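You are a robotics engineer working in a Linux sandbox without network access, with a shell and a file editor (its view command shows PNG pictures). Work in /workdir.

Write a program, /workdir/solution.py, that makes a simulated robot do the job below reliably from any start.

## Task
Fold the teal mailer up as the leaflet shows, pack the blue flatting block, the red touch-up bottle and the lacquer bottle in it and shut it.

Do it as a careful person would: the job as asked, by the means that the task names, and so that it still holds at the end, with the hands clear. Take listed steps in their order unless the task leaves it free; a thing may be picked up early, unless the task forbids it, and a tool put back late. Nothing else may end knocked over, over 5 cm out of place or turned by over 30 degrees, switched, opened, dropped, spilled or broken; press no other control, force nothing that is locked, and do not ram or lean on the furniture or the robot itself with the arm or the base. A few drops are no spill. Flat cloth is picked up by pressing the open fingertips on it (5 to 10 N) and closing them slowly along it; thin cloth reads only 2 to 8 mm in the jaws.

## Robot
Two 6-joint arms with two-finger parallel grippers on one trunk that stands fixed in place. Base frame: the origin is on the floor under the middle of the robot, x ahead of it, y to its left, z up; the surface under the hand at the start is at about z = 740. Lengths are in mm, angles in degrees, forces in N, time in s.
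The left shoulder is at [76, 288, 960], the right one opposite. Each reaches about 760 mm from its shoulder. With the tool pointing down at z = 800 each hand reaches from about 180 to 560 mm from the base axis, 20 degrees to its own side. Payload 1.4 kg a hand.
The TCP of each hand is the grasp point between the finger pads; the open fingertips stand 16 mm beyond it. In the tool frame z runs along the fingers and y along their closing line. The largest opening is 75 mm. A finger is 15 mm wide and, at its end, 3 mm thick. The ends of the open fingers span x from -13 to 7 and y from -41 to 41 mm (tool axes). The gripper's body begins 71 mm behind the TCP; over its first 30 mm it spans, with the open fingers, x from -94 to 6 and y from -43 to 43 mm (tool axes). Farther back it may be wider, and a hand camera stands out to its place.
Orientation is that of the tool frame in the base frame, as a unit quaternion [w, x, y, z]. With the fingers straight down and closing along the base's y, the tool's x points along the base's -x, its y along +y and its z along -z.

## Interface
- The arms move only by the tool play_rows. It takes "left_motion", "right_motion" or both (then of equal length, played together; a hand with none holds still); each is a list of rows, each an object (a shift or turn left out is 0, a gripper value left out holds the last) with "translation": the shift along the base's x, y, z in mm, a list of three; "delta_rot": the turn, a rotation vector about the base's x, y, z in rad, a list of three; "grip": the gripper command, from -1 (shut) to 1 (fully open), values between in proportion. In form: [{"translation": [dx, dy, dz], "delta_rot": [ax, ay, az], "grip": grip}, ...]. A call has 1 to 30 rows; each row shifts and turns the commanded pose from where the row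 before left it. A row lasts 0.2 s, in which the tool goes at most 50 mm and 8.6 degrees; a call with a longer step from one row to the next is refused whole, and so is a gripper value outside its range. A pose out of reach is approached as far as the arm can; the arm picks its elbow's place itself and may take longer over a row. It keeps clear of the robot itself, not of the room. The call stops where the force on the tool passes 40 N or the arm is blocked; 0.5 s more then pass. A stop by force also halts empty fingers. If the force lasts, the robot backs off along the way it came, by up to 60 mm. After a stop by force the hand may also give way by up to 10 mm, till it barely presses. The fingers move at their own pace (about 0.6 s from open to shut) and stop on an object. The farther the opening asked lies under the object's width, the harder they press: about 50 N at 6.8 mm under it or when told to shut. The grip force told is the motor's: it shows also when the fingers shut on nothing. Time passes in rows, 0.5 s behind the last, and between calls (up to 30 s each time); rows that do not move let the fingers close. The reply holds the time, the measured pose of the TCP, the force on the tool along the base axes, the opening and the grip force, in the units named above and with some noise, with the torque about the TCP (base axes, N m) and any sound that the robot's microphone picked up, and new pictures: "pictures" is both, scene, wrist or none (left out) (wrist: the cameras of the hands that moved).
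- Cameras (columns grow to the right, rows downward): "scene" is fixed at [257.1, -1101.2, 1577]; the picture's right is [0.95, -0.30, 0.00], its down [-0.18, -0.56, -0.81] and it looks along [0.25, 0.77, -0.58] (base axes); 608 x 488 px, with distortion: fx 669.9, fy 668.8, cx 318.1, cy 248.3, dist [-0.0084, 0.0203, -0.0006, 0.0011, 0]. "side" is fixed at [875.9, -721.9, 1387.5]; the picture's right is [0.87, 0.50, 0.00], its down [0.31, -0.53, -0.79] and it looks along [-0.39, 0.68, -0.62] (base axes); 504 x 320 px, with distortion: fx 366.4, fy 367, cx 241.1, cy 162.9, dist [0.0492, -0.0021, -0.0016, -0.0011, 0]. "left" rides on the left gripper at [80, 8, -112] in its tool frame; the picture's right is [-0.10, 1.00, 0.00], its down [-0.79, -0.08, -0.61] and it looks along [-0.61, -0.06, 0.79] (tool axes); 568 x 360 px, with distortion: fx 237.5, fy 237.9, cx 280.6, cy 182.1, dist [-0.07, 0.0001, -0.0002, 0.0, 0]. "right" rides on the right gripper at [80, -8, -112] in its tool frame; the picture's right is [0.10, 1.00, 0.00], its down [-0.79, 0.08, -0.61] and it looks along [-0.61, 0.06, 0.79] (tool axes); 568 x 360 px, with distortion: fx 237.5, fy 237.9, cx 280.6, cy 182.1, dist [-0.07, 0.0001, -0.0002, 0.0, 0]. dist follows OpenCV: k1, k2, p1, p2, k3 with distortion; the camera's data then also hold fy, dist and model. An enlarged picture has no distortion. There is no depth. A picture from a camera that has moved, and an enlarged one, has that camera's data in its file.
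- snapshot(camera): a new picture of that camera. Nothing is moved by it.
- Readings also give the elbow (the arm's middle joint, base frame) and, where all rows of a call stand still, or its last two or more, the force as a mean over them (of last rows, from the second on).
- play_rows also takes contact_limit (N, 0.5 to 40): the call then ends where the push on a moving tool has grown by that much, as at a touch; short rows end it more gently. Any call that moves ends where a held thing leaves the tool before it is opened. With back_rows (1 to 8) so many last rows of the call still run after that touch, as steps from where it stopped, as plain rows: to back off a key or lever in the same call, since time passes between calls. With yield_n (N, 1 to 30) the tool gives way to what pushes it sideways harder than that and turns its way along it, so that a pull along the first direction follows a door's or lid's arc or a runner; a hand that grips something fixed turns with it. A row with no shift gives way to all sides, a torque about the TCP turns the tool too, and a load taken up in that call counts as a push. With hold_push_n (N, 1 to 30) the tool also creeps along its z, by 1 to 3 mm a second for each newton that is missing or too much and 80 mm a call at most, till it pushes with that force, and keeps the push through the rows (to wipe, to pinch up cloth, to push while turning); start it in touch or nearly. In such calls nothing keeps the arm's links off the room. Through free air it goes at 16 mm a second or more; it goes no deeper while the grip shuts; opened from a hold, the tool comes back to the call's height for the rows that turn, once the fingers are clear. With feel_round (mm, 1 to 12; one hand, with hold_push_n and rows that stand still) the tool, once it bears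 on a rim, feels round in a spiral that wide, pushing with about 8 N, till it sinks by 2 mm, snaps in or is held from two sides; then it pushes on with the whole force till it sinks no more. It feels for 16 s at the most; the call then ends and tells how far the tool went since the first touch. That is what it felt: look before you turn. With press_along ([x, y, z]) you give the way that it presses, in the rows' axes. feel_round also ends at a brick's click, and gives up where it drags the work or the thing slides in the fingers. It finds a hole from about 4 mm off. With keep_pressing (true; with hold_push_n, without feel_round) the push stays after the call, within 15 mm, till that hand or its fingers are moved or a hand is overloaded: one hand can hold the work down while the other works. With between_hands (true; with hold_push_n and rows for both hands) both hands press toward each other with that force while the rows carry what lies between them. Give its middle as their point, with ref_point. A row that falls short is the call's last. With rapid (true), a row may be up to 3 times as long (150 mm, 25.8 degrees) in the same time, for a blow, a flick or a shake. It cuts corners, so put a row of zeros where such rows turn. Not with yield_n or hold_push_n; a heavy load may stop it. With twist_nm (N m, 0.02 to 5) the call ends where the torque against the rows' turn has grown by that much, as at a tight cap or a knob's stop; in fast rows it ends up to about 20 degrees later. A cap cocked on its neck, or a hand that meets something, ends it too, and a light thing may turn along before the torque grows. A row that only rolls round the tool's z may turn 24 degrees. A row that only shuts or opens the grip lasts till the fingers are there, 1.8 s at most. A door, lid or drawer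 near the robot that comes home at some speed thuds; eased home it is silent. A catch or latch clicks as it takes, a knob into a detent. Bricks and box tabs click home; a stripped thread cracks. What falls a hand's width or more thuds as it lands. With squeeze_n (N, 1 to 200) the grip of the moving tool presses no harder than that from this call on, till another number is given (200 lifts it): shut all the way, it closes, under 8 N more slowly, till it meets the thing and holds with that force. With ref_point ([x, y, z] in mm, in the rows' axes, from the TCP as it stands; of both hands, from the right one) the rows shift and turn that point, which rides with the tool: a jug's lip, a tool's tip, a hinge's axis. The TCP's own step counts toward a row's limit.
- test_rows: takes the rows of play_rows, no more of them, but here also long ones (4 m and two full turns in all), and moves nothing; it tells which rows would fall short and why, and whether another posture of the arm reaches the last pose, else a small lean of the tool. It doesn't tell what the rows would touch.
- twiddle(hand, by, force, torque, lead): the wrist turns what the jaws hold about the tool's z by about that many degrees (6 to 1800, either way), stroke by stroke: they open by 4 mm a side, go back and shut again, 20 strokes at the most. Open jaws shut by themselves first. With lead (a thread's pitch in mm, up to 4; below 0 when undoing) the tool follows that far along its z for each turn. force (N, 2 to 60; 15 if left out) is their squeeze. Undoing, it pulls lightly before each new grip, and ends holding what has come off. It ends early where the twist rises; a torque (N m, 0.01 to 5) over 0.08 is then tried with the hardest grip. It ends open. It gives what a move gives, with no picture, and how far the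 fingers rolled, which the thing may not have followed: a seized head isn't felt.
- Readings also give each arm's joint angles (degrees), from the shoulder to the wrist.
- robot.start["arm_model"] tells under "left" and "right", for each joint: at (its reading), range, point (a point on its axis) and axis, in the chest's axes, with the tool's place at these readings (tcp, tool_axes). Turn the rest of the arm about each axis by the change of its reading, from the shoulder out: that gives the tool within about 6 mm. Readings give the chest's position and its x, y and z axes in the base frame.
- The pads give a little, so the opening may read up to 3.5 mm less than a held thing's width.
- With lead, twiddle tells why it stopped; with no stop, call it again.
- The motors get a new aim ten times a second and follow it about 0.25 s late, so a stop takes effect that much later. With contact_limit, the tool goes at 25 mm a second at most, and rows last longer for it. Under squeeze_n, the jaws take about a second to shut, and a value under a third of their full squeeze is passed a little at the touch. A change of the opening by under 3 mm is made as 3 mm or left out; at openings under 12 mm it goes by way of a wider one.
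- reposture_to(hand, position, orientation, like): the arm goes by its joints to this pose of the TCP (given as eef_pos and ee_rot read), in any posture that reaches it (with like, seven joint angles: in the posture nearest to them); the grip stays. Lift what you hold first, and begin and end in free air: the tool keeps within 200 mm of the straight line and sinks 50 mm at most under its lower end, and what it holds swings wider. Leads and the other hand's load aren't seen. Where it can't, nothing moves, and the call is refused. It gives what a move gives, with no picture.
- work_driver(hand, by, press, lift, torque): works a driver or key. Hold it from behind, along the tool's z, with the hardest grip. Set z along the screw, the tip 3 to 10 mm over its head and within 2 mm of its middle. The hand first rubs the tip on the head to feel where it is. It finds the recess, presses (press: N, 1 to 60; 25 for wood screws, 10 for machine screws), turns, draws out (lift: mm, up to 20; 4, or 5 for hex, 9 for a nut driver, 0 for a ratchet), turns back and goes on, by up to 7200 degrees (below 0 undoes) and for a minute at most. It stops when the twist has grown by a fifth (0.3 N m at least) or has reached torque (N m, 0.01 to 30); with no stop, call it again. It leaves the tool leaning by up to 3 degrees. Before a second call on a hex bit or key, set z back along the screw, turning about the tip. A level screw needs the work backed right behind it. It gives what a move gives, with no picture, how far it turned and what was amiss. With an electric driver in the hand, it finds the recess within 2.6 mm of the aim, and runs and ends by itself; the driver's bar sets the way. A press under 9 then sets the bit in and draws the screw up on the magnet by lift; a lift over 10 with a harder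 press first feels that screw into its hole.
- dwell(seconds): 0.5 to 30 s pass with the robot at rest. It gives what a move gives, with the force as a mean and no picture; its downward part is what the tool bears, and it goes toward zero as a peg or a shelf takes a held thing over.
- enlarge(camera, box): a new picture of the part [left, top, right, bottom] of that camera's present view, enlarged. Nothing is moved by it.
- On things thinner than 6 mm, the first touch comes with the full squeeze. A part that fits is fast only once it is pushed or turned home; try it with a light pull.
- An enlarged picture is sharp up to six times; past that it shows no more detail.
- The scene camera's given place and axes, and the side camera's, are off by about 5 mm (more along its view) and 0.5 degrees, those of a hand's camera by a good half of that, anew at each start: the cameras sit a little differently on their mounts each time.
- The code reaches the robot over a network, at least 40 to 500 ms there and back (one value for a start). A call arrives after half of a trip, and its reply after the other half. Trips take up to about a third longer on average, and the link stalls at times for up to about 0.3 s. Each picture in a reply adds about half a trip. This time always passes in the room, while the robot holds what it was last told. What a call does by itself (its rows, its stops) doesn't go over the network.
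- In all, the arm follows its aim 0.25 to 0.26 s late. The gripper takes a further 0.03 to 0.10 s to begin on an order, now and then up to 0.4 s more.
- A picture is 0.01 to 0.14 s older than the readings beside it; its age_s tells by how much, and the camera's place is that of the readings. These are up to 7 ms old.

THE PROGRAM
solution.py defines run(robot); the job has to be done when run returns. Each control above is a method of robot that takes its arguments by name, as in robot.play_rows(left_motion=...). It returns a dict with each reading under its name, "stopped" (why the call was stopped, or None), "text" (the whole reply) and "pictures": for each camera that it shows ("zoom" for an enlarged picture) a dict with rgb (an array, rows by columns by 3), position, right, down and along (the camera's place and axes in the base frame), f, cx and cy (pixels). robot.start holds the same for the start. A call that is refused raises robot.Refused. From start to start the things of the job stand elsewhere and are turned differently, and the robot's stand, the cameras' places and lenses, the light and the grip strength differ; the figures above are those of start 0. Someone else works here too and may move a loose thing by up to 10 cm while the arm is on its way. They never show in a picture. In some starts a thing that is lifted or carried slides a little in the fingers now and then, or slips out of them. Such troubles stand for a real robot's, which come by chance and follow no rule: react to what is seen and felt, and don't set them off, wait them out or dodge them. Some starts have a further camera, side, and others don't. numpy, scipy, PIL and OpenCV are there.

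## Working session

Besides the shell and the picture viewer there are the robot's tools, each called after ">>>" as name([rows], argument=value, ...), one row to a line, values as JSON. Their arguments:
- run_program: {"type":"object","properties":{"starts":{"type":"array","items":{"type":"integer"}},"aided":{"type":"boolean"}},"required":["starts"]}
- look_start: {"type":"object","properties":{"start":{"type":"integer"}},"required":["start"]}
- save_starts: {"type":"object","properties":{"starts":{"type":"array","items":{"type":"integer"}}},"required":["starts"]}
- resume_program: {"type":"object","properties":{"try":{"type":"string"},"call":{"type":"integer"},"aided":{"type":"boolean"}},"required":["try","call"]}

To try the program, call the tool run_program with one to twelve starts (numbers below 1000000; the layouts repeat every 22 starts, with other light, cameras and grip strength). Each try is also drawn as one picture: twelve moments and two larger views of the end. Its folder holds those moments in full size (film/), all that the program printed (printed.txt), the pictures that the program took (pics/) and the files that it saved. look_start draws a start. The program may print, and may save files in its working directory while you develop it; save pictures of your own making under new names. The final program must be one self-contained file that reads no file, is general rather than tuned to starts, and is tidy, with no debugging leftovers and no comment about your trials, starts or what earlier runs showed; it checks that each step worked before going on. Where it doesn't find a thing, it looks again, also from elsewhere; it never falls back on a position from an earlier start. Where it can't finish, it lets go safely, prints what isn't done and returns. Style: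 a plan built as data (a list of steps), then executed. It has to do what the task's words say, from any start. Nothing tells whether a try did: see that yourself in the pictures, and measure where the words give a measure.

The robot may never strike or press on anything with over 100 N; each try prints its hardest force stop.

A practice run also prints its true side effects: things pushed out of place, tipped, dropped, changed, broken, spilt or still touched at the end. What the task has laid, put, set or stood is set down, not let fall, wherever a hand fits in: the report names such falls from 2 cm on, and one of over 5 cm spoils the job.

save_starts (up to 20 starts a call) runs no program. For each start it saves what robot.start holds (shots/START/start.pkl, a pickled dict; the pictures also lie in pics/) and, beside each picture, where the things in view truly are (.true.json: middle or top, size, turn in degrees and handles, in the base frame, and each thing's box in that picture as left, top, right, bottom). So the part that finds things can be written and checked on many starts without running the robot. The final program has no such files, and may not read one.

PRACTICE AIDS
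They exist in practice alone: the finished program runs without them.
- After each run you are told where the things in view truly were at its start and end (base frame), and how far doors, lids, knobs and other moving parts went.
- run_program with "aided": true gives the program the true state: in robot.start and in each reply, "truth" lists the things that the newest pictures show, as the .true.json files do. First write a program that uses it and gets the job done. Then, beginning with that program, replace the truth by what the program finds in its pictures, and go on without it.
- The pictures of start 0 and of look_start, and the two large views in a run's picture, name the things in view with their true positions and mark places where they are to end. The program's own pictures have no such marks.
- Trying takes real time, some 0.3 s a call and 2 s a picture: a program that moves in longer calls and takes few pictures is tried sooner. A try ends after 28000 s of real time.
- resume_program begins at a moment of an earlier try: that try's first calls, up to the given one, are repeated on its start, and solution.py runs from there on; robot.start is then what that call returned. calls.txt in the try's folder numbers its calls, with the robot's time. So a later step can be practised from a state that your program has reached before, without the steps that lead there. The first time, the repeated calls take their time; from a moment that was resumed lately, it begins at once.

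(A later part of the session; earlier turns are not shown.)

>>> run_program(starts=[18,5,0,17,23,24,26,30], aided=true)

```text
start 18: the program ran to its end; ended at 1157 s after 667 calls; force stops 0; side effects: none; picture: runs/087_start18/film.png
truly, at the start (base frame, mm): teal mailer middle [379.0, -161.0, 741.0], turned 139.0 degrees; blue flatting block middle [389.0, -446.0, 750.0], turned 158.0 degrees; teal mailer inside top [376.0, -164.0, 743.0], turned 139.0 degrees; red touch-up bottle middle [518.0, 69.0, 760.0], turned -77.0 degrees; lacquer bottle middle [452.0, 140.0, 760.0], turned 104.0 degrees; teal mailer back wall middle [326.0, -223.0, 741.0], turned to -0.0 degrees (shut 90.0, open 0.0); teal mailer lid middle [274.0, -283.0, 741.0], turned to -0.0 degrees (shut 90.0, open 0.0); teal mailer left lid wing middle [349.0, -347.0, 741.0], turned to 0.0 degrees (shut 90.0, open 0.0); teal mailer left back ear middle [406.0, -289.0, 741.0], turned to 0.0 degrees (shut 90.0, open 0.0); teal mailer right lid wing middle [200.0, -219.0, 741.0], turned to 0.0 degrees (shut 90.0, open 0.0); teal mailer right back ear middle [248.0, -154.0, 741.0], turned to 0.0 degrees (shut 90.0, open 0.0); teal mailer tuck flap middle [224.0, -341.0, 741.0], turned to -0.0 degrees (shut 90.0, open 0.0); teal mailer left outer wall middle [469.0, -238.0, 741.0], turned to -0.0 degrees (shut 90.0, open 0.0); teal mailer right outer wall middle [289.0, -84.0, 741.0], turned to -0.0 degrees (shut 90.0, open 0.0); teal mailer left wall top middle [496.0, -261.0, 741.0], turned to -0.0 degrees (shut 90.0, open 0.0); teal mailer right wall top middle [262.0, -60.0, 741.0], turned to -0.0 degrees (shut 90.0, open 0.0)
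truly, at the end (base frame, mm): teal mailer middle [397.0, -11.0, 741.0], turned -92.0 degrees; blue flatting block middle [401.0, -47.0, 753.0], turned -178.0 degrees; teal mailer inside top [401.0, -11.0, 743.0], turned -92.0 degrees; red touch-up bottle middle [417.0, 23.0, 763.0], turned -74.0 degrees; lacquer bottle middle [383.0, 16.0, 763.0], turned 121.0 degrees; teal mailer right wall top middle [394.0, -94.0, 806.0], turned to 93.4 degrees (shut 90.0, open 0.0); teal mailer right front ear middle [366.0, -93.0, 773.0], turned to 89.4 degrees (shut 90.0, open 0.0); teal mailer left wall top middle [400.0, 71.0, 806.0], turned to 91.8 degrees (shut 90.0, open 0.0); teal mailer right outer wall middle [394.0, -97.0, 774.0], turned to 89.6 degrees (shut 90.0, open 0.0); teal mailer right inner wall middle [395.0, -90.0, 774.0], turned to 86.0 degrees (shut 90.0, open 0.0); teal mailer right lid wing middle [397.0, -85.0, 781.0], turned to 91.3 degrees (shut 90.0, open 0.0); teal mailer left front ear middle [372.0, 72.0, 773.0], turned to 89.4 degrees (shut 90.0, open 0.0); teal mailer right back ear middle [421.0, -95.0, 772.0], turned to 89.4 degrees (shut 90.0, open 0.0); teal mailer left outer wall middle [400.0, 75.0, 774.0], turned to 89.6 degrees (shut 90.0, open 0.0); teal mailer left inner wall middle [400.0, 68.0, 775.0], turned to 87.5 degrees (shut 90.0, open 0.0); teal mailer left lid wing middle [402.0, 63.0, 781.0], turned to 90.8 degrees (shut 90.0, open 0.0)
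truly, parts that move: teal mailer back wall turns from 90 (shut) to 0 (open) degrees: -0 at the start, -0.2 to 147.1 on the way, 91.2 at the end; teal mailer lid turns from 90 (shut) to 0 (open) degrees: -0 at the start, -4 to 91.5 on the way, 91.4 at the end; teal mailer left lid wing turns from 90 (shut) to 0 (open) degrees: 0 at the start, 0 to 152.3 on the way, 90.8 at the end; teal mailer left back ear turns from 90 (shut) to 0 (open) degrees: 0 at the start, -25.9 to 154.4 on the way, 89.4 at the end; teal mailer right lid wing turns from 90 (shut) to 0 (open) degrees: 0 at the start, 0 to 152.8 on the way, 91.3 at the end; teal mailer right back ear turns from 90 (shut) to 0 (open) degrees: 0 at the start, -25.9 to 161.9 on the way, 89.4 at the end; teal mailer tuck flap turns from 90 (shut) to 0 (open) degrees: -0 at the start, -0 to 131.6 on the way, 88.2 at the end; teal mailer left outer wall turns from 90 (shut) to 0 (open) degrees: -0 at the start, -0.3 to 90.4 on the way, 89.6 at the end

start 5: the program ran to its end; ended at 1363 s after 678 calls; force stops 0; side effects: none; picture: runs/087_start5/film.png
truly, at the start (base frame, mm): teal mailer middle [481.0, 27.0, 741.0], turned -48.0 degrees; blue flatting block middle [435.0, -362.0, 750.0], turned 55.0 degrees; teal mailer inside top [484.0, 30.0, 743.0], turned -48.0 degrees; red touch-up bottle middle [398.0, 280.0, 760.0], turned -3.0 degrees; lacquer bottle middle [496.0, 310.0, 760.0], turned -118.0 degrees; teal mailer front wall middle [421.0, -27.0, 741.0], turned to 0.0 degrees (shut 90.0, open 0.0); teal mailer left front ear middle [352.0, 51.0, 741.0], turned to -0.0 degrees (shut 90.0, open 0.0); teal mailer right front ear middle [491.0, -103.0, 741.0], turned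 to -0.0 degrees (shut 90.0, open 0.0); teal mailer left outer wall middle [402.0, 116.0, 741.0], turned to -0.0 degrees (shut 90.0, open 0.0); teal mailer left wall top middle [378.0, 142.0, 741.0], turned to -0.0 degrees (shut 90.0, open 0.0); teal mailer right outer wall middle [560.0, -61.0, 741.0], turned to -0.0 degrees (shut 90.0, open 0.0); teal mailer left inner wall middle [354.0, 168.0, 741.0], turned to -0.0 degrees (shut 90.0, open 0.0); teal mailer right wall top middle [584.0, -87.0, 741.0], turned to -0.0 degrees (shut 90.0, open 0.0); teal mailer back wall middle [542.0, 82.0, 741.0], turned to -0.0 degrees (shut 90.0, open 0.0); teal mailer left back ear middle [471.0, 158.0, 741.0], turned to 0.0 degrees (shut 90.0, open 0.0); teal mailer right inner wall middle [607.0, -113.0, 741.0], turned to -0.0 degrees (shut 90.0, open 0.0)
truly, at the end (base frame, mm): teal mailer middle [429.0, -40.0, 741.0], turned -94.0 degrees; blue flatting block middle [422.0, -70.0, 753.0], turned -4.0 degrees; teal mailer inside top [433.0, -40.0, 743.0], turned -94.0 degrees; lacquer bottle middle [419.0, -10.0, 763.0], turned -125.0 degrees; teal mailer right wall top middle [424.0, -122.0, 806.0], turned to 92.7 degrees (shut 90.0, open 0.0); teal mailer right front ear middle [396.0, -120.0, 773.0], turned to 89.4 degrees (shut 90.0, open 0.0); teal mailer right outer wall middle [424.0, -125.0, 774.0], turned to 89.6 degrees (shut 90.0, open 0.0); teal mailer right inner wall middle [425.0, -118.0, 775.0], turned to 86.7 degrees (shut 90.0, open 0.0); teal mailer right lid wing middle [427.0, -113.0, 781.0], turned to 92.8 degrees (shut 90.0, open 0.0); teal mailer right back ear middle [451.0, -124.0, 772.0], turned to 89.4 degrees (shut 90.0, open 0.0); teal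 mailer left wall top middle [435.0, 43.0, 807.0], turned to 90.1 degrees (shut 90.0, open 0.0); teal mailer left front ear middle [407.0, 45.0, 773.0], turned to 89.4 degrees (shut 90.0, open 0.0); teal mailer left outer wall middle [435.0, 46.0, 774.0], turned to 89.6 degrees (shut 90.0, open 0.0); teal mailer left inner wall middle [434.0, 39.0, 775.0], turned to 89.2 degrees (shut 90.0, open 0.0); teal mailer left lid wing middle [436.0, 34.0, 781.0], turned to 92.0 degrees (shut 90.0, open 0.0); teal mailer lid middle [430.0, -40.0, 804.0], turned to 91.5 degrees (shut 90.0, open 0.0)
truly, parts that move: teal mailer front wall turns from 90 (shut) to 0 (open) degrees: 0 at the start, -16.5 to 141.9 on the way, 89.2 at the end; teal mailer left front ear turns from 90 (shut) to 0 (open) degrees: -0 at the start, -14.4 to 154.1 on the way, 89.4 at the end; teal mailer right front ear turns from 90 (shut) to 0 (open) degrees: -0 at the start, -14.4 to 142 on the way, 89.4 at the end; teal mailer left outer wall turns from 90 (shut) to 0 (open) degrees: -0 at the start, -0.4 to 90.4 on the way, 89.6 at the end; teal mailer left wall top turns from 90 (shut) to 0 (open) degrees: -0 at the start, -0.5 to 98.3 on the way, 90.1 at the end; teal mailer right outer wall turns from 90 (shut) to 0 (open) degrees: -0 at the start, -4.6 to 90.5 on the way, 89.6 at the end; teal mailer left inner wall turns from 90 (shut) to 0 (open) degrees: -0 at the start, -0.2 to 109.4 on the way, 89.2 at the end; teal mailer right wall top turns from 90 (shut) to 0 (open) degrees: -0 at the start, -2.5 to 95.6 on the way, 92.7 at the end

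start 0: the program ran to its end; ended at 1379 s after 667 calls; force stops 0; side effects: none; picture: runs/087_start0/film.png
truly, at the start (base frame, mm): teal mailer middle [500.0, -141.0, 741.0], turned -15.0 degrees; blue flatting block middle [496.0, -311.0, 750.0], turned -150.0 degrees; teal mailer inside top [501.0, -137.0, 743.0], turned -15.0 degrees; red touch-up bottle middle [708.0, 124.0, 760.0], turned 0.0 degrees; lacquer bottle middle [380.0, 35.0, 760.0], turned -9.0 degrees; teal mailer left front ear middle [379.0, -191.0, 741.0], turned to -0.0 degrees (shut 90.0, open 0.0); teal mailer left wall top middle [351.0, -101.0, 741.0], turned to -0.0 degrees (shut 90.0, open 0.0); teal mailer left outer wall middle [386.0, -110.0, 741.0], turned to -0.0 degrees (shut 90.0, open 0.0); teal mailer left inner wall middle [318.0, -92.0, 741.0], turned to -0.0 degrees (shut 90.0, open 0.0); teal mailer left lid wing middle [447.0, 40.0, 741.0], turned to 0.0 degrees (shut 90.0, open 0.0); teal mailer front wall middle [479.0, -219.0, 741.0], turned to 0.0 degrees (shut 90.0, open 0.0); teal mailer left back ear middle [421.0, -37.0, 741.0], turned to 0.0 degrees (shut 90.0, open 0.0); teal mailer lid middle [542.0, 15.0, 741.0], turned to -0.0 degrees (shut 90.0, open 0.0); teal mailer tuck flap middle [562.0, 88.0, 741.0], turned to -0.0 degrees (shut 90.0, open 0.0); teal mailer back wall middle [522.0, -62.0, 741.0], turned to -0.0 degrees (shut 90.0, open 0.0); teal mailer right front ear middle [580.0, -245.0, 741.0], turned to -0.0 degrees (shut 90.0, open 0.0)
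truly, at the end (base frame, mm): teal mailer middle [408.0, -14.0, 741.0], turned -93.0 degrees; blue flatting block middle [407.0, -46.0, 753.0], turned 177.0 degrees; teal mailer inside top [412.0, -14.0, 743.0], turned -93.0 degrees; red touch-up bottle middle [425.0, 20.0, 763.0], turned 9.0 degrees; lacquer bottle middle [394.0, 12.0, 763.0], turned 32.0 degrees; teal mailer right wall top middle [403.0, -97.0, 806.0], turned to 92.4 degrees (shut 90.0, open 0.0); teal mailer right front ear middle [375.0, -95.0, 773.0], turned to 89.4 degrees (shut 90.0, open 0.0); teal mailer left wall top middle [412.0, 68.0, 806.0], turned to 90.5 degrees (shut 90.0, open 0.0); teal mailer right outer wall middle [403.0, -100.0, 774.0], turned to 89.6 degrees (shut 90.0, open 0.0); teal mailer right inner wall middle [403.0, -93.0, 775.0], turned to 87.0 degrees (shut 90.0, open 0.0); teal mailer right lid wing middle [406.0, -89.0, 781.0], turned to 89.2 degrees (shut 90.0, open 0.0); teal mailer left front ear middle [384.0, 70.0, 773.0], turned to 89.4 degrees (shut 90.0, open 0.0); teal mailer left outer wall middle [412.0, 72.0, 774.0], turned to 89.6 degrees (shut 90.0, open 0.0); teal mailer right back ear middle [430.0, -98.0, 772.0], turned to 89.4 degrees (shut 90.0, open 0.0); teal mailer left inner wall middle [412.0, 65.0, 775.0], turned to 88.9 degrees (shut 90.0, open 0.0); teal mailer left lid wing middle [414.0, 60.0, 781.0], turned to 90.8 degrees (shut 90.0, open 0.0)
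truly, parts that move: teal mailer left front ear turns from 90 (shut) to 0 (open) degrees: -0 at the start, -18.2 to 154 on the way, 89.4 at the end; teal mailer left wall top turns from 90 (shut) to 0 (open) degrees: -0 at the start, -0.4 to 98.3 on the way, 90.5 at the end; teal mailer left outer wall turns from 90 (shut) to 0 (open) degrees: -0 at the start, -0.3 to 90.4 on the way, 89.6 at the end; teal mailer left inner wall turns from 90 (shut) to 0 (open) degrees: -0 at the start, -0 to 109.2 on the way, 88.9 at the end; teal mailer left lid wing turns from 90 (shut) to 0 (open) degrees: 0 at the start, 0 to 153.1 on the way, 90.8 at the end; teal mailer front wall turns from 90 (shut) to 0 (open) degrees: 0 at the start, -13.4 to 143 on the way, 89.2 at the end; teal mailer left back ear turns from 90 (shut) to 0 (open) degrees: 0 at the start, -21.2 to 155.7 on the way, 89.4 at the end; teal mailer lid turns from 90 (shut) to 0 (open) degrees: -0 at the start, -3.7 to 91.5 on the way, 91.5 at the end

start 17: the program ran to its end; ended at 983 s after 622 calls; force stops 0; side effects: none; picture: runs/087_start17/film.png
truly, at the start (base frame, mm): teal mailer middle [546.0, 104.0, 741.0], turned 108.0 degrees; blue flatting block middle [310.0, -202.0, 750.0], turned -135.0 degrees; teal mailer inside top [542.0, 102.0, 743.0], turned 108.0 degrees; red touch-up bottle middle [277.0, 453.0, 760.0], turned -65.0 degrees; lacquer bottle middle [477.0, 384.0, 760.0], turned -81.0 degrees; teal mailer tuck flap middle [320.0, 31.0, 741.0], turned to -0.0 degrees (shut 90.0, open 0.0); teal mailer lid middle [392.0, 54.0, 741.0], turned to -0.0 degrees (shut 90.0, open 0.0); teal mailer left lid wing middle [423.0, -39.0, 741.0], turned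 to 0.0 degrees (shut 90.0, open 0.0); teal mailer right lid wing middle [363.0, 148.0, 741.0], turned to 0.0 degrees (shut 90.0, open 0.0); teal mailer right inner wall middle [488.0, 284.0, 741.0], turned to -0.0 degrees (shut 90.0, open 0.0); teal mailer back wall middle [468.0, 79.0, 741.0], turned to -0.0 degrees (shut 90.0, open 0.0); teal mailer right back ear middle [438.0, 178.0, 741.0], turned to 0.0 degrees (shut 90.0, open 0.0); teal mailer right wall top middle [499.0, 251.0, 741.0], turned to -0.0 degrees (shut 90.0, open 0.0); teal mailer left back ear middle [502.0, -20.0, 741.0], turned to 0.0 degrees (shut 90.0, open 0.0); teal mailer right outer wall middle [510.0, 216.0, 741.0], turned to -0.0 degrees (shut 90.0, open 0.0); teal mailer left outer wall middle [582.0, -9.0, 741.0], turned to -0.0 degrees (shut 90.0, open 0.0)
truly, at the end (base frame, mm): teal mailer middle [390.0, -15.0, 741.0], turned -90.0 degrees; blue flatting block middle [393.0, -39.0, 753.0], turned -180.0 degrees; teal mailer inside top [394.0, -15.0, 743.0], turned -90.0 degrees; red touch-up bottle middle [277.0, 453.0, 760.0], turned -65.0 degrees; lacquer bottle middle [473.0, 442.0, 760.0], turned -73.0 degrees; teal mailer right lid wing middle [442.0, -113.0, 853.0], turned to -1.2 degrees (shut 90.0, open 0.0); teal mailer right wall top middle [390.0, -97.0, 807.0], turned to 90.1 degrees (shut 90.0, open 0.0); teal mailer right front ear middle [363.0, -97.0, 772.0], turned to 89.6 degrees (shut 90.0, open 0.0); teal mailer right outer wall middle [390.0, -101.0, 774.0], turned to 89.6 degrees (shut 90.0, open 0.0); teal mailer left lid wing middle [441.0, 84.0, 853.0], turned to 0.7 degrees (shut 90.0, open 0.0); teal mailer right inner wall middle [390.0, -93.0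, 775.0], turned to 89.2 degrees (shut 90.0, open 0.0); teal mailer right back ear middle [418.0, -97.0, 773.0], turned to 89.8 degrees (shut 90.0, open 0.0); teal mailer left wall top middle [390.0, 68.0, 806.0], turned to 90.9 degrees (shut 90.0, open 0.0); teal mailer left front ear middle [362.0, 68.0, 772.0], turned to 89.4 degrees (shut 90.0, open 0.0); teal mailer left outer wall middle [390.0, 71.0, 774.0], turned to 89.6 degrees (shut 90.0, open 0.0); teal mailer left inner wall middle [390.0, 64.0, 775.0], turned to 88.4 degrees (shut 90.0, open 0.0)
truly, parts that move: teal mailer tuck flap turns from 90 (shut) to 0 (open) degrees: -0 at the start, -0 to 1.1 on the way, 0.1 at the end; teal mailer lid turns from 90 (shut) to 0 (open) degrees: -0 at the start, -1.8 to 13 on the way, -1.3 at the end; teal mailer left lid wing turns from 90 (shut) to 0 (open) degrees: 0 at the start, 0 to 1.1 on the way, 0.7 at the end; teal mailer right lid wing turns from 90 (shut) to 0 (open) degrees: 0 at the start, -1.4 to 7.4 on the way, -1.2 at the end; teal mailer right inner wall turns from 90 (shut) to 0 (open) degrees: -0 at the start, -0.1 to 110.5 on the way, 89.2 at the end; teal mailer back wall turns from 90 (shut) to 0 (open) degrees: -0 at the start, -0.1 to 146.8 on the way, 89.4 at the end; teal mailer right back ear turns from 90 (shut) to 0 (open) degrees: 0 at the start, -24.9 to 166.4 on the way, 89.8 at the end; teal mailer right wall top turns from 90 (shut) to 0 (open) degrees: -0 at the start, -0.5 to 98.6 on the way, 90.1 at the end
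Could not pack the blue flatting block: the right hand kept missing the blue flatting block
Could not pack the blue flatting block: the right hand cannot get at the blue flatting block
Could not pack the blue flatting block: the right hand kept missing the blue flatting block

start 23: the program ran to its end; ended at 1239 s after 683 calls; force stops 2, the hardest at 40 N; side effects: none; picture: runs/087_start23/film.png
truly, at the start (base frame, mm): teal mailer middle [477.0, 5.0, 741.0], turned -141.0 degrees; blue flatting block middle [521.0, -408.0, 750.0], turned 161.0 degrees; teal mailer inside top [480.0, 2.0, 743.0], turned -141.0 degrees; red touch-up bottle middle [383.0, 147.0, 760.0], turned 161.0 degrees; lacquer bottle middle [496.0, 266.0, 760.0], turned -123.0 degrees; teal mailer right inner wall middle [331.0, -115.0, 741.0], turned to -0.0 degrees (shut 90.0, open 0.0); teal mailer right wall top middle [358.0, -93.0, 741.0], turned to -0.0 degrees (shut 90.0, open 0.0); teal mailer right outer wall middle [386.0, -70.0, 741.0], turned to -0.0 degrees (shut 90.0, open 0.0); teal mailer right front ear middle [346.0, 1.0, 741.0], turned to -0.0 degrees (shut 90.0, open 0.0); teal mailer right back ear middle [448.0, -123.0, 741.0], turned to 0.0 degrees (shut 90.0, open 0.0); teal mailer right lid wing middle [503.0, -182.0, 741.0], turned to 0.0 degrees (shut 90.0, open 0.0); teal mailer front wall middle [426.0, 68.0, 741.0], turned to 0.0 degrees (shut 90.0, open 0.0); teal mailer back wall middle [529.0, -58.0, 741.0], turned to -0.0 degrees (shut 90.0, open 0.0); teal mailer lid middle [580.0, -120.0, 741.0], turned to -0.0 degrees (shut 90.0, open 0.0); teal mailer tuck flap middle [628.0, -179.0, 741.0], turned to -0.0 degrees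 (shut 90.0, open 0.0); teal mailer left front ear middle [507.0, 133.0, 741.0], turned to -0.0 degrees (shut 90.0, open 0.0)
truly, at the end (base frame, mm): teal mailer middle [400.0, -3.0, 741.0], turned -89.0 degrees; blue flatting block middle [399.0, -37.0, 753.0], turned -178.0 degrees; teal mailer inside top [404.0, -3.0, 743.0], turned -89.0 degrees; red touch-up bottle middle [422.0, 33.0, 763.0], turned -170.0 degrees; lacquer bottle middle [385.0, 20.0, 763.0], turned -120.0 degrees; teal mailer right wall top middle [401.0, -86.0, 806.0], turned to 93.5 degrees (shut 90.0, open 0.0); teal mailer left wall top middle [398.0, 79.0, 806.0], turned to 93.5 degrees (shut 90.0, open 0.0); teal mailer right front ear middle [373.0, -86.0, 773.0], turned to 89.4 degrees (shut 90.0, open 0.0); teal mailer right outer wall middle [401.0, -89.0, 774.0], turned to 89.6 degrees (shut 90.0, open 0.0); teal mailer left front ear middle [371.0, 79.0, 773.0], turned to 89.4 degrees (shut 90.0, open 0.0); teal mailer right inner wall middle [401.0, -82.0, 774.0], turned to 85.9 degrees (shut 90.0, open 0.0); teal mailer right lid wing middle [403.0, -78.0, 781.0], turned to 89.1 degrees (shut 90.0, open 0.0); teal mailer left outer wall middle [398.0, 83.0, 774.0], turned to 89.6 degrees (shut 90.0, open 0.0); teal mailer right back ear middle [428.0, -85.0, 772.0], turned to 89.4 degrees (shut 90.0, open 0.0); teal mailer left inner wall middle [399.0, 76.0, 774.0], turned to 85.8 degrees (shut 90.0, open 0.0); teal mailer left lid wing middle [401.0, 71.0, 781.0], turned to 91.1 degrees (shut 90.0, open 0.0)
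truly, parts that move: teal mailer right inner wall turns from 90 (shut) to 0 (open) degrees: -0 at the start, -0.1 to 110.5 on the way, 85.9 at the end; teal mailer right wall top turns from 90 (shut) to 0 (open) degrees: -0 at the start, -0.3 to 98.1 on the way, 93.5 at the end; teal mailer right outer wall turns from 90 (shut) to 0 (open) degrees: -0 at the start, -2 to 90.5 on the way, 89.6 at the end; teal mailer right front ear turns from 90 (shut) to 0 (open) degrees: -0 at the start, -13.4 to 157.8 on the way, 89.4 at the end; teal mailer right back ear turns from 90 (shut) to 0 (open) degrees: 0 at the start, -28.5 to 158.4 on the way, 89.4 at the end; teal mailer right lid wing turns from 90 (shut) to 0 (open) degrees: 0 at the start, -0.5 to 152 on the way, 89.1 at the end; teal mailer front wall turns from 90 (shut) to 0 (open) degrees: 0 at the start, -13.9 to 141.6 on the way, 89.2 at the end; teal mailer back wall turns from 90 (shut) to 0 (open) degrees: -0 at the start, -0.3 to 148.5 on the way, 91.2 at the end

start 24: the program ran to its end; ended at 1194 s after 693 calls; force stops 0; side effects: none; picture: runs/087_start24/film.png
truly, at the start (base frame, mm): teal mailer middle [503.0, -72.0, 741.0], turned -144.0 degrees; blue flatting block middle [398.0, -443.0, 750.0], turned -26.0 degrees; teal mailer inside top [505.0, -75.0, 743.0], turned -144.0 degrees; red touch-up bottle middle [426.0, 88.0, 760.0], turned -51.0 degrees; lacquer bottle middle [363.0, 53.0, 760.0], turned 44.0 degrees; teal mailer right front ear middle [372.0, -67.0, 741.0], turned to -0.0 degrees (shut 90.0, open 0.0); teal mailer right inner wall middle [349.0, -182.0, 741.0], turned to -0.0 degrees (shut 90.0, open 0.0); teal mailer right wall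 top middle [377.0, -162.0, 741.0], turned to -0.0 degrees (shut 90.0, open 0.0); teal mailer front wall middle [456.0, -6.0, 741.0], turned to 0.0 degrees (shut 90.0, open 0.0); teal mailer right outer wall middle [406.0, -141.0, 741.0], turned to -0.0 degrees (shut 90.0, open 0.0); teal mailer right back ear middle [465.0, -197.0, 741.0], turned to 0.0 degrees (shut 90.0, open 0.0); teal mailer right lid wing middle [517.0, -260.0, 741.0], turned to 0.0 degrees (shut 90.0, open 0.0); teal mailer left front ear middle [541.0, 54.0, 741.0], turned to -0.0 degrees (shut 90.0, open 0.0); teal mailer back wall middle [550.0, -138.0, 741.0], turned to -0.0 degrees (shut 90.0, open 0.0); teal mailer lid middle [597.0, -203.0, 741.0], turned to -0.0 degrees (shut 90.0, open 0.0); teal mailer left outer wall middle [599.0, -3.0, 741.0], turned to -0.0 degrees (shut 90.0, open 0.0)
truly, at the end (base frame, mm): teal mailer middle [404.0, -12.0, 741.0], turned -93.0 degrees; blue flatting block middle [395.0, -42.0, 753.0], turned -2.0 degrees; red touch-up bottle middle [423.0, 22.0, 763.0], turned -29.0 degrees; lacquer bottle middle [391.0, 15.0, 763.0], turned 79.0 degrees; teal mailer right wall top middle [399.0, -95.0, 806.0], turned to 93.4 degrees (shut 90.0, open 0.0); teal mailer left wall top middle [408.0, 71.0, 806.0], turned to 91.2 degrees (shut 90.0, open 0.0); teal mailer right outer wall middle [399.0, -98.0, 774.0], turned to 89.6 degrees (shut 90.0, open 0.0); teal mailer left front ear middle [380.0, 72.0, 773.0], turned to 89.4 degrees (shut 90.0, open 0.0); teal mailer right inner wall middle [399.0, -91.0, 774.0], turned to 86.0 degrees (shut 90.0, open 0.0); teal mailer right lid wing middle [402.0, -87.0, 781.0], turned to 89.7 degrees (shut 90.0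, open 0.0); teal mailer left outer wall middle [408.0, 74.0, 774.0], turned to 89.6 degrees (shut 90.0, open 0.0); teal mailer left inner wall middle [408.0, 67.0, 775.0], turned to 88.2 degrees (shut 90.0, open 0.0); teal mailer left lid wing middle [409.0, 63.0, 781.0], turned to 89.1 degrees (shut 90.0, open 0.0); teal mailer left back ear middle [435.0, 69.0, 772.0], turned to 89.4 degrees (shut 90.0, open 0.0); teal mailer lid middle [404.0, -12.0, 804.0], turned to 91.5 degrees (shut 90.0, open 0.0); teal mailer front wall middle [354.0, -10.0, 774.0], turned to 89.2 degrees (shut 90.0, open 0.0)
truly, parts that move: teal mailer right front ear turns from 90 (shut) to 0 (open) degrees: -0 at the start, -14.9 to 157.3 on the way, 89.4 at the end; teal mailer right inner wall turns from 90 (shut) to 0 (open) degrees: -0 at the start, -0 to 110.6 on the way, 86 at the end; teal mailer right wall top turns from 90 (shut) to 0 (open) degrees: -0 at the start, -1.9 to 98.8 on the way, 93.4 at the end; teal mailer front wall turns from 90 (shut) to 0 (open) degrees: 0 at the start, -17.1 to 142.1 on the way, 89.2 at the end; teal mailer right outer wall turns from 90 (shut) to 0 (open) degrees: -0 at the start, -5 to 90.5 on the way, 89.6 at the end; teal mailer right back ear turns from 90 (shut) to 0 (open) degrees: 0 at the start, -23.6 to 162.9 on the way, 89.4 at the end; teal mailer right lid wing turns from 90 (shut) to 0 (open) degrees: 0 at the start, 0 to 150.5 on the way, 89.7 at the end; teal mailer left front ear turns from 90 (shut) to 0 (open) degrees: -0 at the start, -14.9 to 157 on the way, 89.4 at the end

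start 26: the program ran to its end; ended at 1529 s after 683 calls; force stops 0; side effects: none; picture: runs/087_start26/film.png
truly, at the start (base frame, mm): teal mailer middle [510.0, -59.0, 741.0], turned 12.0 degrees; blue flatting block middle [335.0, -209.0, 750.0], turned 5.0 degrees; teal mailer inside top [509.0, -55.0, 743.0], turned 12.0 degrees; red touch-up bottle middle [433.0, 292.0, 760.0], turned 147.0 degrees; lacquer bottle middle [573.0, 200.0, 760.0], turned 3.0 degrees; teal mailer left inner wall middle [325.0, -98.0, 741.0], turned to -0.0 degrees (shut 90.0, open 0.0); teal mailer left wall top middle [359.0, -91.0, 741.0], turned to -0.0 degrees (shut 90.0, open 0.0); teal mailer left outer wall middle [394.0, -83.0, 741.0], turned to -0.0 degrees (shut 90.0, open 0.0); teal mailer left front ear middle [425.0, -158.0, 741.0], turned to -0.0 degrees (shut 90.0, open 0.0); teal mailer left back ear middle [392.0, -2.0, 741.0], turned to 0.0 degrees (shut 90.0, open 0.0); teal mailer left lid wing middle [380.0, 78.0, 741.0], turned to 0.0 degrees (shut 90.0, open 0.0); teal mailer front wall middle [527.0, -138.0, 741.0], turned to 0.0 degrees (shut 90.0, open 0.0); teal mailer back wall middle [493.0, 21.0, 741.0], turned to -0.0 degrees (shut 90.0, open 0.0); teal mailer lid middle [476.0, 99.0, 741.0], turned to -0.0 degrees (shut 90.0, open 0.0); teal mailer right front ear middle [628.0, -115.0, 741.0], turned to -0.0 degrees (shut 90.0, open 0.0); teal mailer tuck flap middle [460.0, 174.0, 741.0], turned to -0.0 degrees (shut 90.0, open 0.0)
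truly, at the end (base frame, mm): teal mailer middle [404.0, -12.0, 741.0], turned -93.0 degrees; blue flatting block middle [401.0, -43.0, 753.0], turned -2.0 degrees; teal mailer inside top [408.0, -12.0, 743.0], turned -93.0 degrees; red touch-up bottle middle [422.0, 23.0, 763.0], turned 145.0 degrees; lacquer bottle middle [389.0, 15.0, 763.0], turned 9.0 degrees; teal mailer right wall top middle [399.0, -94.0, 806.0], turned to 93.2 degrees (shut 90.0, open 0.0); teal mailer right front ear middle [371.0, -93.0, 773.0], turned to 89.4 degrees (shut 90.0, open 0.0); teal mailer left wall top middle [409.0, 71.0, 806.0], turned to 90.8 degrees (shut 90.0, open 0.0); teal mailer right outer wall middle [399.0, -98.0, 774.0], turned to 89.6 degrees (shut 90.0, open 0.0); teal mailer right inner wall middle [399.0, -90.0, 774.0], turned to 86.1 degrees (shut 90.0, open 0.0); teal mailer right lid wing middle [402.0, -87.0, 781.0], turned to 89.1 degrees (shut 90.0, open 0.0); teal mailer left front ear middle [381.0, 72.0, 773.0], turned to 89.4 degrees (shut 90.0, open 0.0); teal mailer left outer wall middle [409.0, 74.0, 774.0], turned to 89.6 degrees (shut 90.0, open 0.0); teal mailer right back ear middle [426.0, -96.0, 772.0], turned to 89.4 degrees (shut 90.0, open 0.0); teal mailer left inner wall middle [409.0, 67.0, 775.0], turned to 88.6 degrees (shut 90.0, open 0.0); teal mailer left lid wing middle [410.0, 61.0, 781.0], turned to 92.6 degrees (shut 90.0, open 0.0)
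truly, parts that move: teal mailer left inner wall turns from 90 (shut) to 0 (open) degrees: -0 at the start, -0 to 106.6 on the way, 88.6 at the end; teal mailer left wall top turns from 90 (shut) to 0 (open) degrees: -0 at the start, -0.4 to 98.1 on the way, 90.8 at the end; teal mailer left outer wall turns from 90 (shut) to 0 (open) degrees: -0 at the start, -0.3 to 90.4 on the way, 89.6 at the end; teal mailer left front ear turns from 90 (shut) to 0 (open) degrees: -0 at the start, -17.8 to 153.9 on the way, 89.4 at the end; teal mailer left back ear turns from 90 (shut) to 0 (open) degrees: 0 at the start, -22.8 to 157.1 on the way, 89.4 at the end; teal mailer left lid wing turns from 90 (shut) to 0 (open) degrees: 0 at the start, 0 to 157.2 on the way, 92.6 at the end; teal mailer front wall turns from 90 (shut) to 0 (open) degrees: 0 at the start, -17.7 to 142.9 on the way, 89.2 at the end; teal mailer back wall turns from 90 (shut) to 0 (open) degrees: -0 at the start, -0.7 to 146.1 on the way, 91.2 at the end

start 30: the program ran to its end; ended at 1361 s after 681 calls; force stops 0; side effects: none; picture: runs/087_start30/film.png
truly, at the start (base frame, mm): teal mailer middle [442.0, 18.0, 741.0], turned 162.0 degrees; blue flatting block middle [456.0, -307.0, 750.0], turned -114.0 degrees; teal mailer inside top [440.0, 15.0, 743.0], turned 162.0 degrees; red touch-up bottle middle [403.0, 218.0, 760.0], turned 129.0 degrees; lacquer bottle middle [560.0, 326.0, 760.0], turned -149.0 degrees; teal mailer right lid wing middle [298.0, -103.0, 741.0], turned to 0.0 degrees (shut 90.0, open 0.0); teal mailer lid middle [391.0, -135.0, 741.0], turned to -0.0 degrees (shut 90.0, open 0.0); teal mailer right front ear middle [368.0,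 127.0, 741.0], turned to -0.0 degrees (shut 90.0, open 0.0); teal mailer right back ear middle [318.0, -25.0, 741.0], turned to 0.0 degrees (shut 90.0, open 0.0); teal mailer tuck flap middle [367.0, -207.0, 741.0], turned to -0.0 degrees (shut 90.0, open 0.0); teal mailer back wall middle [416.0, -59.0, 741.0], turned to -0.0 degrees (shut 90.0, open 0.0); teal mailer front wall middle [467.0, 95.0, 741.0], turned to 0.0 degrees (shut 90.0, open 0.0); teal mailer right outer wall middle [329.0, 56.0, 741.0], turned to -0.0 degrees (shut 90.0, open 0.0); teal mailer right wall top middle [295.0, 67.0, 741.0], turned to -0.0 degrees (shut 90.0, open 0.0); teal mailer right inner wall middle [262.0, 78.0, 741.0], turned to -0.0 degrees (shut 90.0, open 0.0); teal mailer left lid wing middle [484.0, -165.0, 741.0], turned to 0.0 degrees (shut 90.0, open 0.0)
truly, at the end (base frame, mm): teal mailer middle [410.0, -2.0, 741.0], turned -90.0 degrees; blue flatting block middle [406.0, -33.0, 753.0], turned -179.0 degrees; teal mailer inside top [414.0, -2.0, 743.0], turned -90.0 degrees; red touch-up bottle middle [425.0, 36.0, 763.0], turned 145.0 degrees; lacquer bottle middle [394.0, 23.0, 763.0], turned -150.0 degrees; teal mailer right wall top middle [410.0, -85.0, 806.0], turned to 93.3 degrees (shut 90.0, open 0.0); teal mailer right front ear middle [382.0, -85.0, 773.0], turned to 89.4 degrees (shut 90.0, open 0.0); teal mailer right outer wall middle [410.0, -88.0, 774.0], turned to 89.6 degrees (shut 90.0, open 0.0); teal mailer right inner wall middle [410.0, -81.0, 774.0], turned to 86.1 degrees (shut 90.0, open 0.0); teal mailer left wall top middle [410.0, 81.0, 807.0], turned to 89.5 degrees (shut 90.0, open 0.0); teal mailer right lid wing middle [412.0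, -75.0, 781.0], turned to 92.4 degrees (shut 90.0, open 0.0); teal mailer right back ear middle [437.0, -84.0, 772.0], turned to 89.5 degrees (shut 90.0, open 0.0); teal mailer left front ear middle [382.0, 81.0, 773.0], turned to 89.4 degrees (shut 90.0, open 0.0); teal mailer left outer wall middle [410.0, 84.0, 774.0], turned to 89.6 degrees (shut 90.0, open 0.0); teal mailer left inner wall middle [410.0, 77.0, 775.0], turned to 89.9 degrees (shut 90.0, open 0.0); teal mailer left lid wing middle [412.0, 73.0, 781.0], turned to 89.1 degrees (shut 90.0, open 0.0)
truly, parts that move: teal mailer right lid wing turns from 90 (shut) to 0 (open) degrees: 0 at the start, 0 to 154.9 on the way, 92.4 at the end; teal mailer lid turns from 90 (shut) to 0 (open) degrees: -0 at the start, -4.3 to 91.5 on the way, 91.3 at the end; teal mailer right front ear turns from 90 (shut) to 0 (open) degrees: -0 at the start, -15.9 to 150.3 on the way, 89.4 at the end; teal mailer right back ear turns from 90 (shut) to 0 (open) degrees: 0 at the start, -14.5 to 168 on the way, 89.5 at the end; teal mailer tuck flap turns from 90 (shut) to 0 (open) degrees: -0 at the start, -0 to 136 on the way, 88.3 at the end; teal mailer back wall turns from 90 (shut) to 0 (open) degrees: -0 at the start, -0.3 to 143.2 on the way, 91.2 at the end; teal mailer front wall turns from 90 (shut) to 0 (open) degrees: 0 at the start, -16 to 142.2 on the way, 89.2 at the end; teal mailer right outer wall turns from 90 (shut) to 0 (open) degrees: -0 at the start, -6.5 to 90.4 on the way, 89.6 at the end
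```

```bash
cd /workdir; cp -r src tmp/src_087; ./st 8; grep -H "guess\|feel\|^edge" runs/087_start{18,5}/log.txt | cut -c1-110; echo; sed -n '/== step 12/,$p' runs/087_start17/log.txt | cut -c1-210 | head -50; echo; grep -B3 -A3 "stopped\|Stopped" runs/087_start23/log.txt | cut -c1-220 | grep -v "left the tool" | head -40
```

```text
08:02:44
087_start0: == end 19 call 667 | 
087_start17: == step 12 pack the blue flatting block call 495 | FAILED 551 [pack park take] Trouble('the right hand kept missing the blue flatting block') 
FAILED 564 [pack take] Trouble('the right hand cannot get at the blue flatting block') 
FAILED 614 [pack park take] Trouble('the right hand kept missing the blue flatting block') 
087_start18: == end 19 call 667 | 
087_start23: == end 19 call 683 | 
087_start24: == end 19 call 693 | 
087_start26: == end 19 call 683 | 
087_start30: == end 19 call 681 | 
087_start5: == end 19 call 678 | 
runs/087_start18/log.txt:guess 200.0 3.1
runs/087_start18/log.txt:feel 216.0 -29.1 [218. 90.7 769.1] [-0.9 -0.5 1.1]
runs/087_start18/log.txt:edge 199.0 0.23 200.0
runs/087_start18/log.txt:edge 199.0 0.34 199.0
runs/087_start5/log.txt:guess 337 4.4
runs/087_start5/log.txt:feel 321 16.5 [318.8 89.2 723.5] [-0.6 -0.7 3.8]
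runs/087_start5/log.txt:feel 353 -2.9 [352.4 90.5 742.9] [-4.6 0.5 16.4]
runs/087_start5/log.txt:edge 349.0 0.16 337
runs/087_start5/log.txt:edge 344.0 0.29 349.0

== step 12 pack the blue flatting block call 495
-- pack [blue] 495
spot blue right 0.84 [ 586.9 -319.2 750. ] -2.0 True T[577, -307, 750] y179.0 t0
gap 37.5 [ 589.9 -319.5 747.1] -2.0 29 13.9
! moved 503 blue fl [577.0 -309.0 750.0] [383.0 -41.0 824.0] 1
! moved 504 blue fl [383.0 -41.0 824.0] [386.0 -39.0 822.0] 1
# 505 stopped in row 4 (right hand): the held thing left the tool; the commanded pose is now the measured one
! moved 505 blue fl [386.0 -39.0 822.0] [389.0 -37.0 755.0] 2
SLIP 0.00 [403.9 -43.3 791.9] stopped in row 4 (right hand): the held thing left the tool; the commanded pose is now the measured one
spot blue right 0.80 [417.5 -42.5 750. ] -4.0 True T[389, -37, 753] y177.0 t1
look 513 [0.76 0.61] [404.9 -13.3 740. 0. -0. -94.4] front=90 back=90 LFE=90 LBE=90 LO=90 LT=90 LI=90 RFE=90 RBE=90 RO=90 RT=90 RI=90 | true [387.0, -12.0, 741.0] y-93.0 t0 back=89 front=90 LT=91 RBE=90 RFE=90 
spot blue right 0.51 [435.1 -41.6 750. ] -2.0 True T[390, -37, 755] y177.0 t2
spot blue right 0.23 [454.2 -42.5 750. ] 84.0 True T[391, -37, 754] y178.0 t1
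spot blue right 0.48 [408.6 -40.1 750. ] -2.0 True T[391, -38, 753] y178.0 t0
spot blue right 0.62 [401.4 -44.5 750. ] 176.0 True T[391, -38, 753] y178.0 t0
spot blue right 0.52 [437.7 -41.8 750. ] -2.0 True T[391, -38, 753] y178.0 t0
spot blue right 0.37 [454.1 -41.7 750. ] -2.0 True T[391, -38, 754] y178.0 t1
spot blue right 0.48 [409.3 -37.7 750. ] -2.0 True T[391, -38, 753] y178.0 t0
spot blue right 0.63 [387.6 -46.2 750. ] 178.0 True T[391, -38, 753] y178.0 t0
spot blue right 0.77 [426.4 -41.9 750. ] -2.0 True T[391, -38, 753] y178.0 t0
spot blue right 0.23 [457. -33.9 750. ] 86.0 True T[391, -38, 753] y178.0 t0
spot blue right 0.48 [409.9 -38.8 750. ] -2.0 True T[391, -38, 753] y178.0 t0
spot blue right 0.62 [403.4 -41.8 750. ] -4.0 True T[391, -38, 753] y178.0 t0
spot blue right 0.56 [438.3 -42.5 750. ] -2.0 True T[391, -38, 753] y178.0 t0
spot blue right 0.37 [454.7 -35.8 750. ] 86.0 True T[391, -38, 754] y178.0 t1
spot blue right 0.48 [410.2 -38.5 750. ] -2.0 True T[391, -38, 753] y178.0 t0
spot blue right 0.64 [401.3 -44.6 750. ] 178.0 True T[391, -38, 753] y178.0 t0
FAILED 551 [pack park take] Trouble('the right hand kept missing the blue flatting block') 
look 561 [0.68 0.79 0.50] [405.7 -14.8 740. 0. -0. -93. ] front=90 back=90 LFE=90 LBE=90 LO=90 LT=90 LI=90 RFE=90 RBE=90 RO=90 RT=90 RI=90 | true [388.0, -13.0, 741.0] y-92.0 t0 LFE=89 LO=90 LT=91 RFE=90 RI=89 
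-- pack [blue] 561
spot blue right 0.70 [433.5 -41.9 750. ] -2.0 True T[391, -38, 754] y178.0 t1
FAILED 564 [pack take] Trouble('the right hand cannot get at the blue flatting block') 
look 576 [0.80 0.81 0.45] [404.3 -14.7 740. 0. -0. -92.4] front=90 back=90 LFE=90 LBE=90 LO=90 LT=90 LI=90 RFE=90 RBE=90 RO=90 RT=90 RI=90 | true [388.0, -13.0, 741.0] y-92.0 t0 LFE=89 LO=90 LT=91 RFE=90 RI=89 
-- pack [blue] 576
spot blue right 0.40 [441.7 -41.7 750. ] 0.00 True T[391, -38, 753] y179.0 t0
spot blue right 0.48 [409.7 -37.7 750. ] 0.00 True T[391, -38, 753] y179.0 t0
spot blue right 0.62 [387.3 -46. 750. ] 178.0 True T[391, -38, 753] y179.0 t0
spot blue right 0.73 [426.5 -42.5 750. ] -2.0 True T[391, -38, 753] y179.0 t0
spot blue right 0.23 [454.8 -33.3 750. ] 84.0 True T[391, -38, 753] y179.0 t0
spot blue right 0.48 [407.8 -39.6 750. ] -2.0 True T[391, -38, 753] y179.0 t0
spot blue right 0.62 [402.8 -45.2 750. ] 178.0 True T[391, -38, 753] y179.0 t0
spot blue right 0.50 [437.4 -41.8 750. ] 0.00 True T[391, -38, 753] y179.0 t0
spot blue right 0.37 [454.6 -32.9 750. ] 88.0 True T[392, -38, 754] y179.0 t1
spot blue right 0.48 [410.4 -38.5 750. ] 178.0 True T[391, -38, 753] y179.0 t0
spot blue right 0.63 [402.6 -46.1 750. ] 178.0 True T[391, -38, 753] y179.0 t0
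spot blue right 0.50 [438.5 -42.2 750. ] 0.00 True T[391, -38, 753] y179.0 t0
spot blue right 0.36 [456.6 -42.1 750. ] 4.0 True T[393, -39, 753] y180.0 t0
spot blue right 0.48 [411.8 -40. 750. ] -2.0 True T[393, -39, 753] y-180.0 t0
spot blue right 0.63 [391. -47.8 750. ] 2.0 True T[393, -39, 753] y-180.0 t0
spot blue right 0.77 [426.7 -42.7 750. ] 0.00 True T[393, -39, 753] y-180.0 t0

spot red left 0.82 [372.7 440.3 760. ] 0.00 True T[374, 446, 760] y-148.0 t0
-- turn_blank [] 94
stroke right [ 93.4 232. 0. ] [ 546.9 -239.2 740. ] [ 664.3 -167. 740. ] [ 492.8 6.5 -117.3]
# 99 stopped in row 13 (right hand): the force on the tool passed its limit at 40 N (the readings are from after the stop); the commanded pose is now the measured one
look 104 [0.61 0.93 0.68] [482.7 6.1 740. 0. -0. 228.6]  | true [485.0, 11.0, 742.0] y-131.0 t0
stroke right [ 93.4 232. 0. ] [ 594.8 -217.4 740. ] [ 664. -163.2 740. ] [ 492.8 10.6 -117.4]
look 115 [0.59 0.94 0.68] [496.3 10.3 740. 0. -0. 241.1]  | true [499.0, 16.0, 742.0] y-118.0 t0
--
look 219 [0.79 0.71 0.55] [399.6 -10.5 740. 0. 0. -90.9] front=49 back=51 | true [401.0, -6.0, 741.0] y-90.0 t0 front=49
== step 3 fold the front and back walls up call 219
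-- fold_front [] 219
# 236 stopped in row 1 (right hand): the force on the tool passed its limit at 40 N (the readings are from after the stop); the commanded pose is now the measured one
[ -4.3 -11.5 37.4] [-0.7 -0.3 1.7] [47.9 30.3 8.8]
peek 237 [414.0, -8.0, 741.0] y-93.0 t0 back=50 front=131
-- press_back [] 240
```

```bash
cd /workdir; grep -H -B4 "SLIP" runs/0[4-8]*/log.txt | grep "SLIP" | sed 's#runs/##; s#/log.txt##' | cut -c1-90; echo; grep -l "== step 13" runs/0[4-8]*/log.txt | wc -l; grep -H "passed its limit" runs/0[6-8]*/log.txt | sed 's#runs/##; s#/log.txt##' | cut -c1-70; sed -n '/^95 /,/^100 /p; /^220 /,/^238 /p' runs/087_start23/trace.txt
```

```text
066_start17:SLIP 0.00 [374.8 78.8 839.2] stopped in row 22 (left hand): the held thing lef
087_start17:SLIP 0.00 [403.9 -43.3 791.9] stopped in row 4 (right hand): the held thing le

22
066_start17:# 513 stopped in row 3 (left hand): the force on the tool 
068_start9:# 218 stopped in row 1 (right hand): the force on the tool 
068_start9:# 397 stopped in row 1 (right hand): the force on the tool 
068_start9:# 440 stopped in row 1 (right hand): the force on the tool 
070_start17:# 325 stopped in row 19 (right hand): the force on the too
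070_start3:# 187 stopped in row 1 (right hand): the force on the tool 
070_start6:# 637 stopped in row 10 (right hand): the force on the tool
070_start9:# 375 stopped in row 1 (right hand): the force on the tool 
071_start5:# 236 stopped in row 2 (right hand): the force on the tool 
071_start5:# 468 stopped in row 1 (right hand): the force on the tool 
071_start5:# 495 stopped in row 1 (right hand): the force on the tool 
071_start5:# 566 stopped in row 1 (right hand): the force on the tool 
087_start23:# 99 stopped in row 13 (right hand): the force on the tool
087_start23:# 236 stopped in row 1 (right hand): the force on the tool
95 turn_blank l tip[ -61 -373 203] aim[ -61 -373 204] g54 F[-1 -1 0] | r tip[351 141 202] aim[351 142 204] g75 F[0 1 0]
96 turn_blank l tip[ -61 -373 203] aim[ -61 -373 204] g54 F[ 1 0 -1] | r tip[ 90 235 66] aim[ 89 235 61] g0 F[ 3 -2 0]
97 turn_blank l tip[ -61 -373 203] aim[ -61 -373 204] g54 F[0 0 0] | r tip[ 90 236 15] aim[ 89 235 11] g0 F[1 0 0]
98 turn_blank l tip[ -61 -373 203] aim[ -61 -373 204] g54 F[0 0 0] | r tip[ 88 235 2] aim[ 89 235 -3] g0 F[0 0 0]
99 turn_blank l tip[ -62 -373 203] aim[ -61 -373 204] g54 F[0 0 0] | r tip[ 64 239 3] aim[-47 251 -1] g0 F[0 1 0]
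100 lift_off l tip[ -62 -373 203] aim[ -62 -373 203] g54 F[1 0 0] | r tip[ 60 240 7] aim[ 64 239 11] g0 F[ 0 0 -1]
220 press_on l tip[-114 -80 202] aim[-113 -80 202] g24 F[0 0 0] | r tip[52 25 94] aim[50 24 93] g0 F[ 0 -2 0]
221 press_on l tip[-114 -80 202] aim[-113 -80 202] g24 F[0 0 0] | r tip[49 25 15] aim[50 24 13] g0 F[1 0 1]
222 press_on l tip[-114 -80 202] aim[-113 -80 202] g24 F[ 0 0 -1] | r tip[49 25 7] aim[50 24 3] g0 F[0 0 2]
223 press_on l tip[-114 -80 202] aim[-113 -80 202] g24 F[0 0 0] | r tip[53 19 1] aim[50 24 3] g0 F[ 0 1 20]
224 fold_front l tip[ -7 -111 20] aim[ -5 -108 21] g0 F[-1 0 0] | r tip[53 21 2] aim[50 24 3] g0 F[-1 0 20]
225 fold_front l tip[ -6 -87 29] aim[ -5 -86 31] g0 F[ 1 0 -1] | r tip[53 21 2] aim[50 24 3] g0 F[-1 0 20]
226 sweep l tip[ -4 -64 47] aim[ -5 -71 43] g0 F[ 2 -2 -2] | r tip[53 21 2] aim[50 24 3] g0 F[-1 1 18]
227 sweep l tip[ -4 -64 48] aim[ -6 -77 40] g0 F[ 0 0 -1] | r tip[53 21 2] aim[50 24 3] g0 F[-1 0 19]
228 sweep l tip[ -3 -67 46] aim[ -6 -82 37] g0 F[0 0 0] | r tip[53 21 2] aim[50 24 3] g0 F[ 0 1 20]
229 sweep l tip[ -5 -65 46] aim[ -8 -73 42] g0 F[-1 -2 0] | r tip[53 21 2] aim[50 24 3] g0 F[ 0 1 19]
230 sweep l tip[ -5 -54 48] aim[ -8 -56 44] g0 F[ 0 -3 1] | r tip[53 21 2] aim[50 24 3] g0 F[-1 1 19]
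231 sweep l tip[ -5 -50 47] aim[ -8 -50 45] g0 F[ 0 -4 1] | r tip[53 21 2] aim[50 24 3] g0 F[-1 2 19]
232 sweep l tip[ -6 -36 43] aim[ -8 -35 43] g0 F[-1 -3 1] | r tip[53 21 2] aim[50 24 3] g0 F[-1 1 19]
233 sweep l tip[ -6 -25 37] aim[ -7 -21 39] g0 F[ 1 -4 3] | r tip[53 21 2] aim[50 24 3] g0 F[ 0 1 20]
234 sweep l tip[ -6 -20 32] aim[ -6 -10 33] g0 F[-1 -7 7] | r tip[53 21 2] aim[50 24 3] g0 F[ 0 -1 19]
235 sweep l tip[ -6 -18 31] aim[-5 -4 32] g0 F[ -2 -10 8] | r tip[54 21 2] aim[50 24 3] g0 F[-1 0 20]
236 sweep l tip[ -4 -12 37] aim[-5 0 32] g0 F[ 0 -1 2] | r tip[48 30 9] aim[50 24 3] g0 F[0 0 0]
237 fold_front l tip[ -4 -12 37] aim[ -4 -12 37] g0 F[ 0 -1 2] | r tip[48 30 9] aim[48 30 9] g0 F[0 0 0]
238 call l tip[ -4 -12 37] aim[ -4 -12 37] g0 F[ 0 -2 3] | r tip[49 28 7] aim[48 30 9] g0 F[0 0 1]
```

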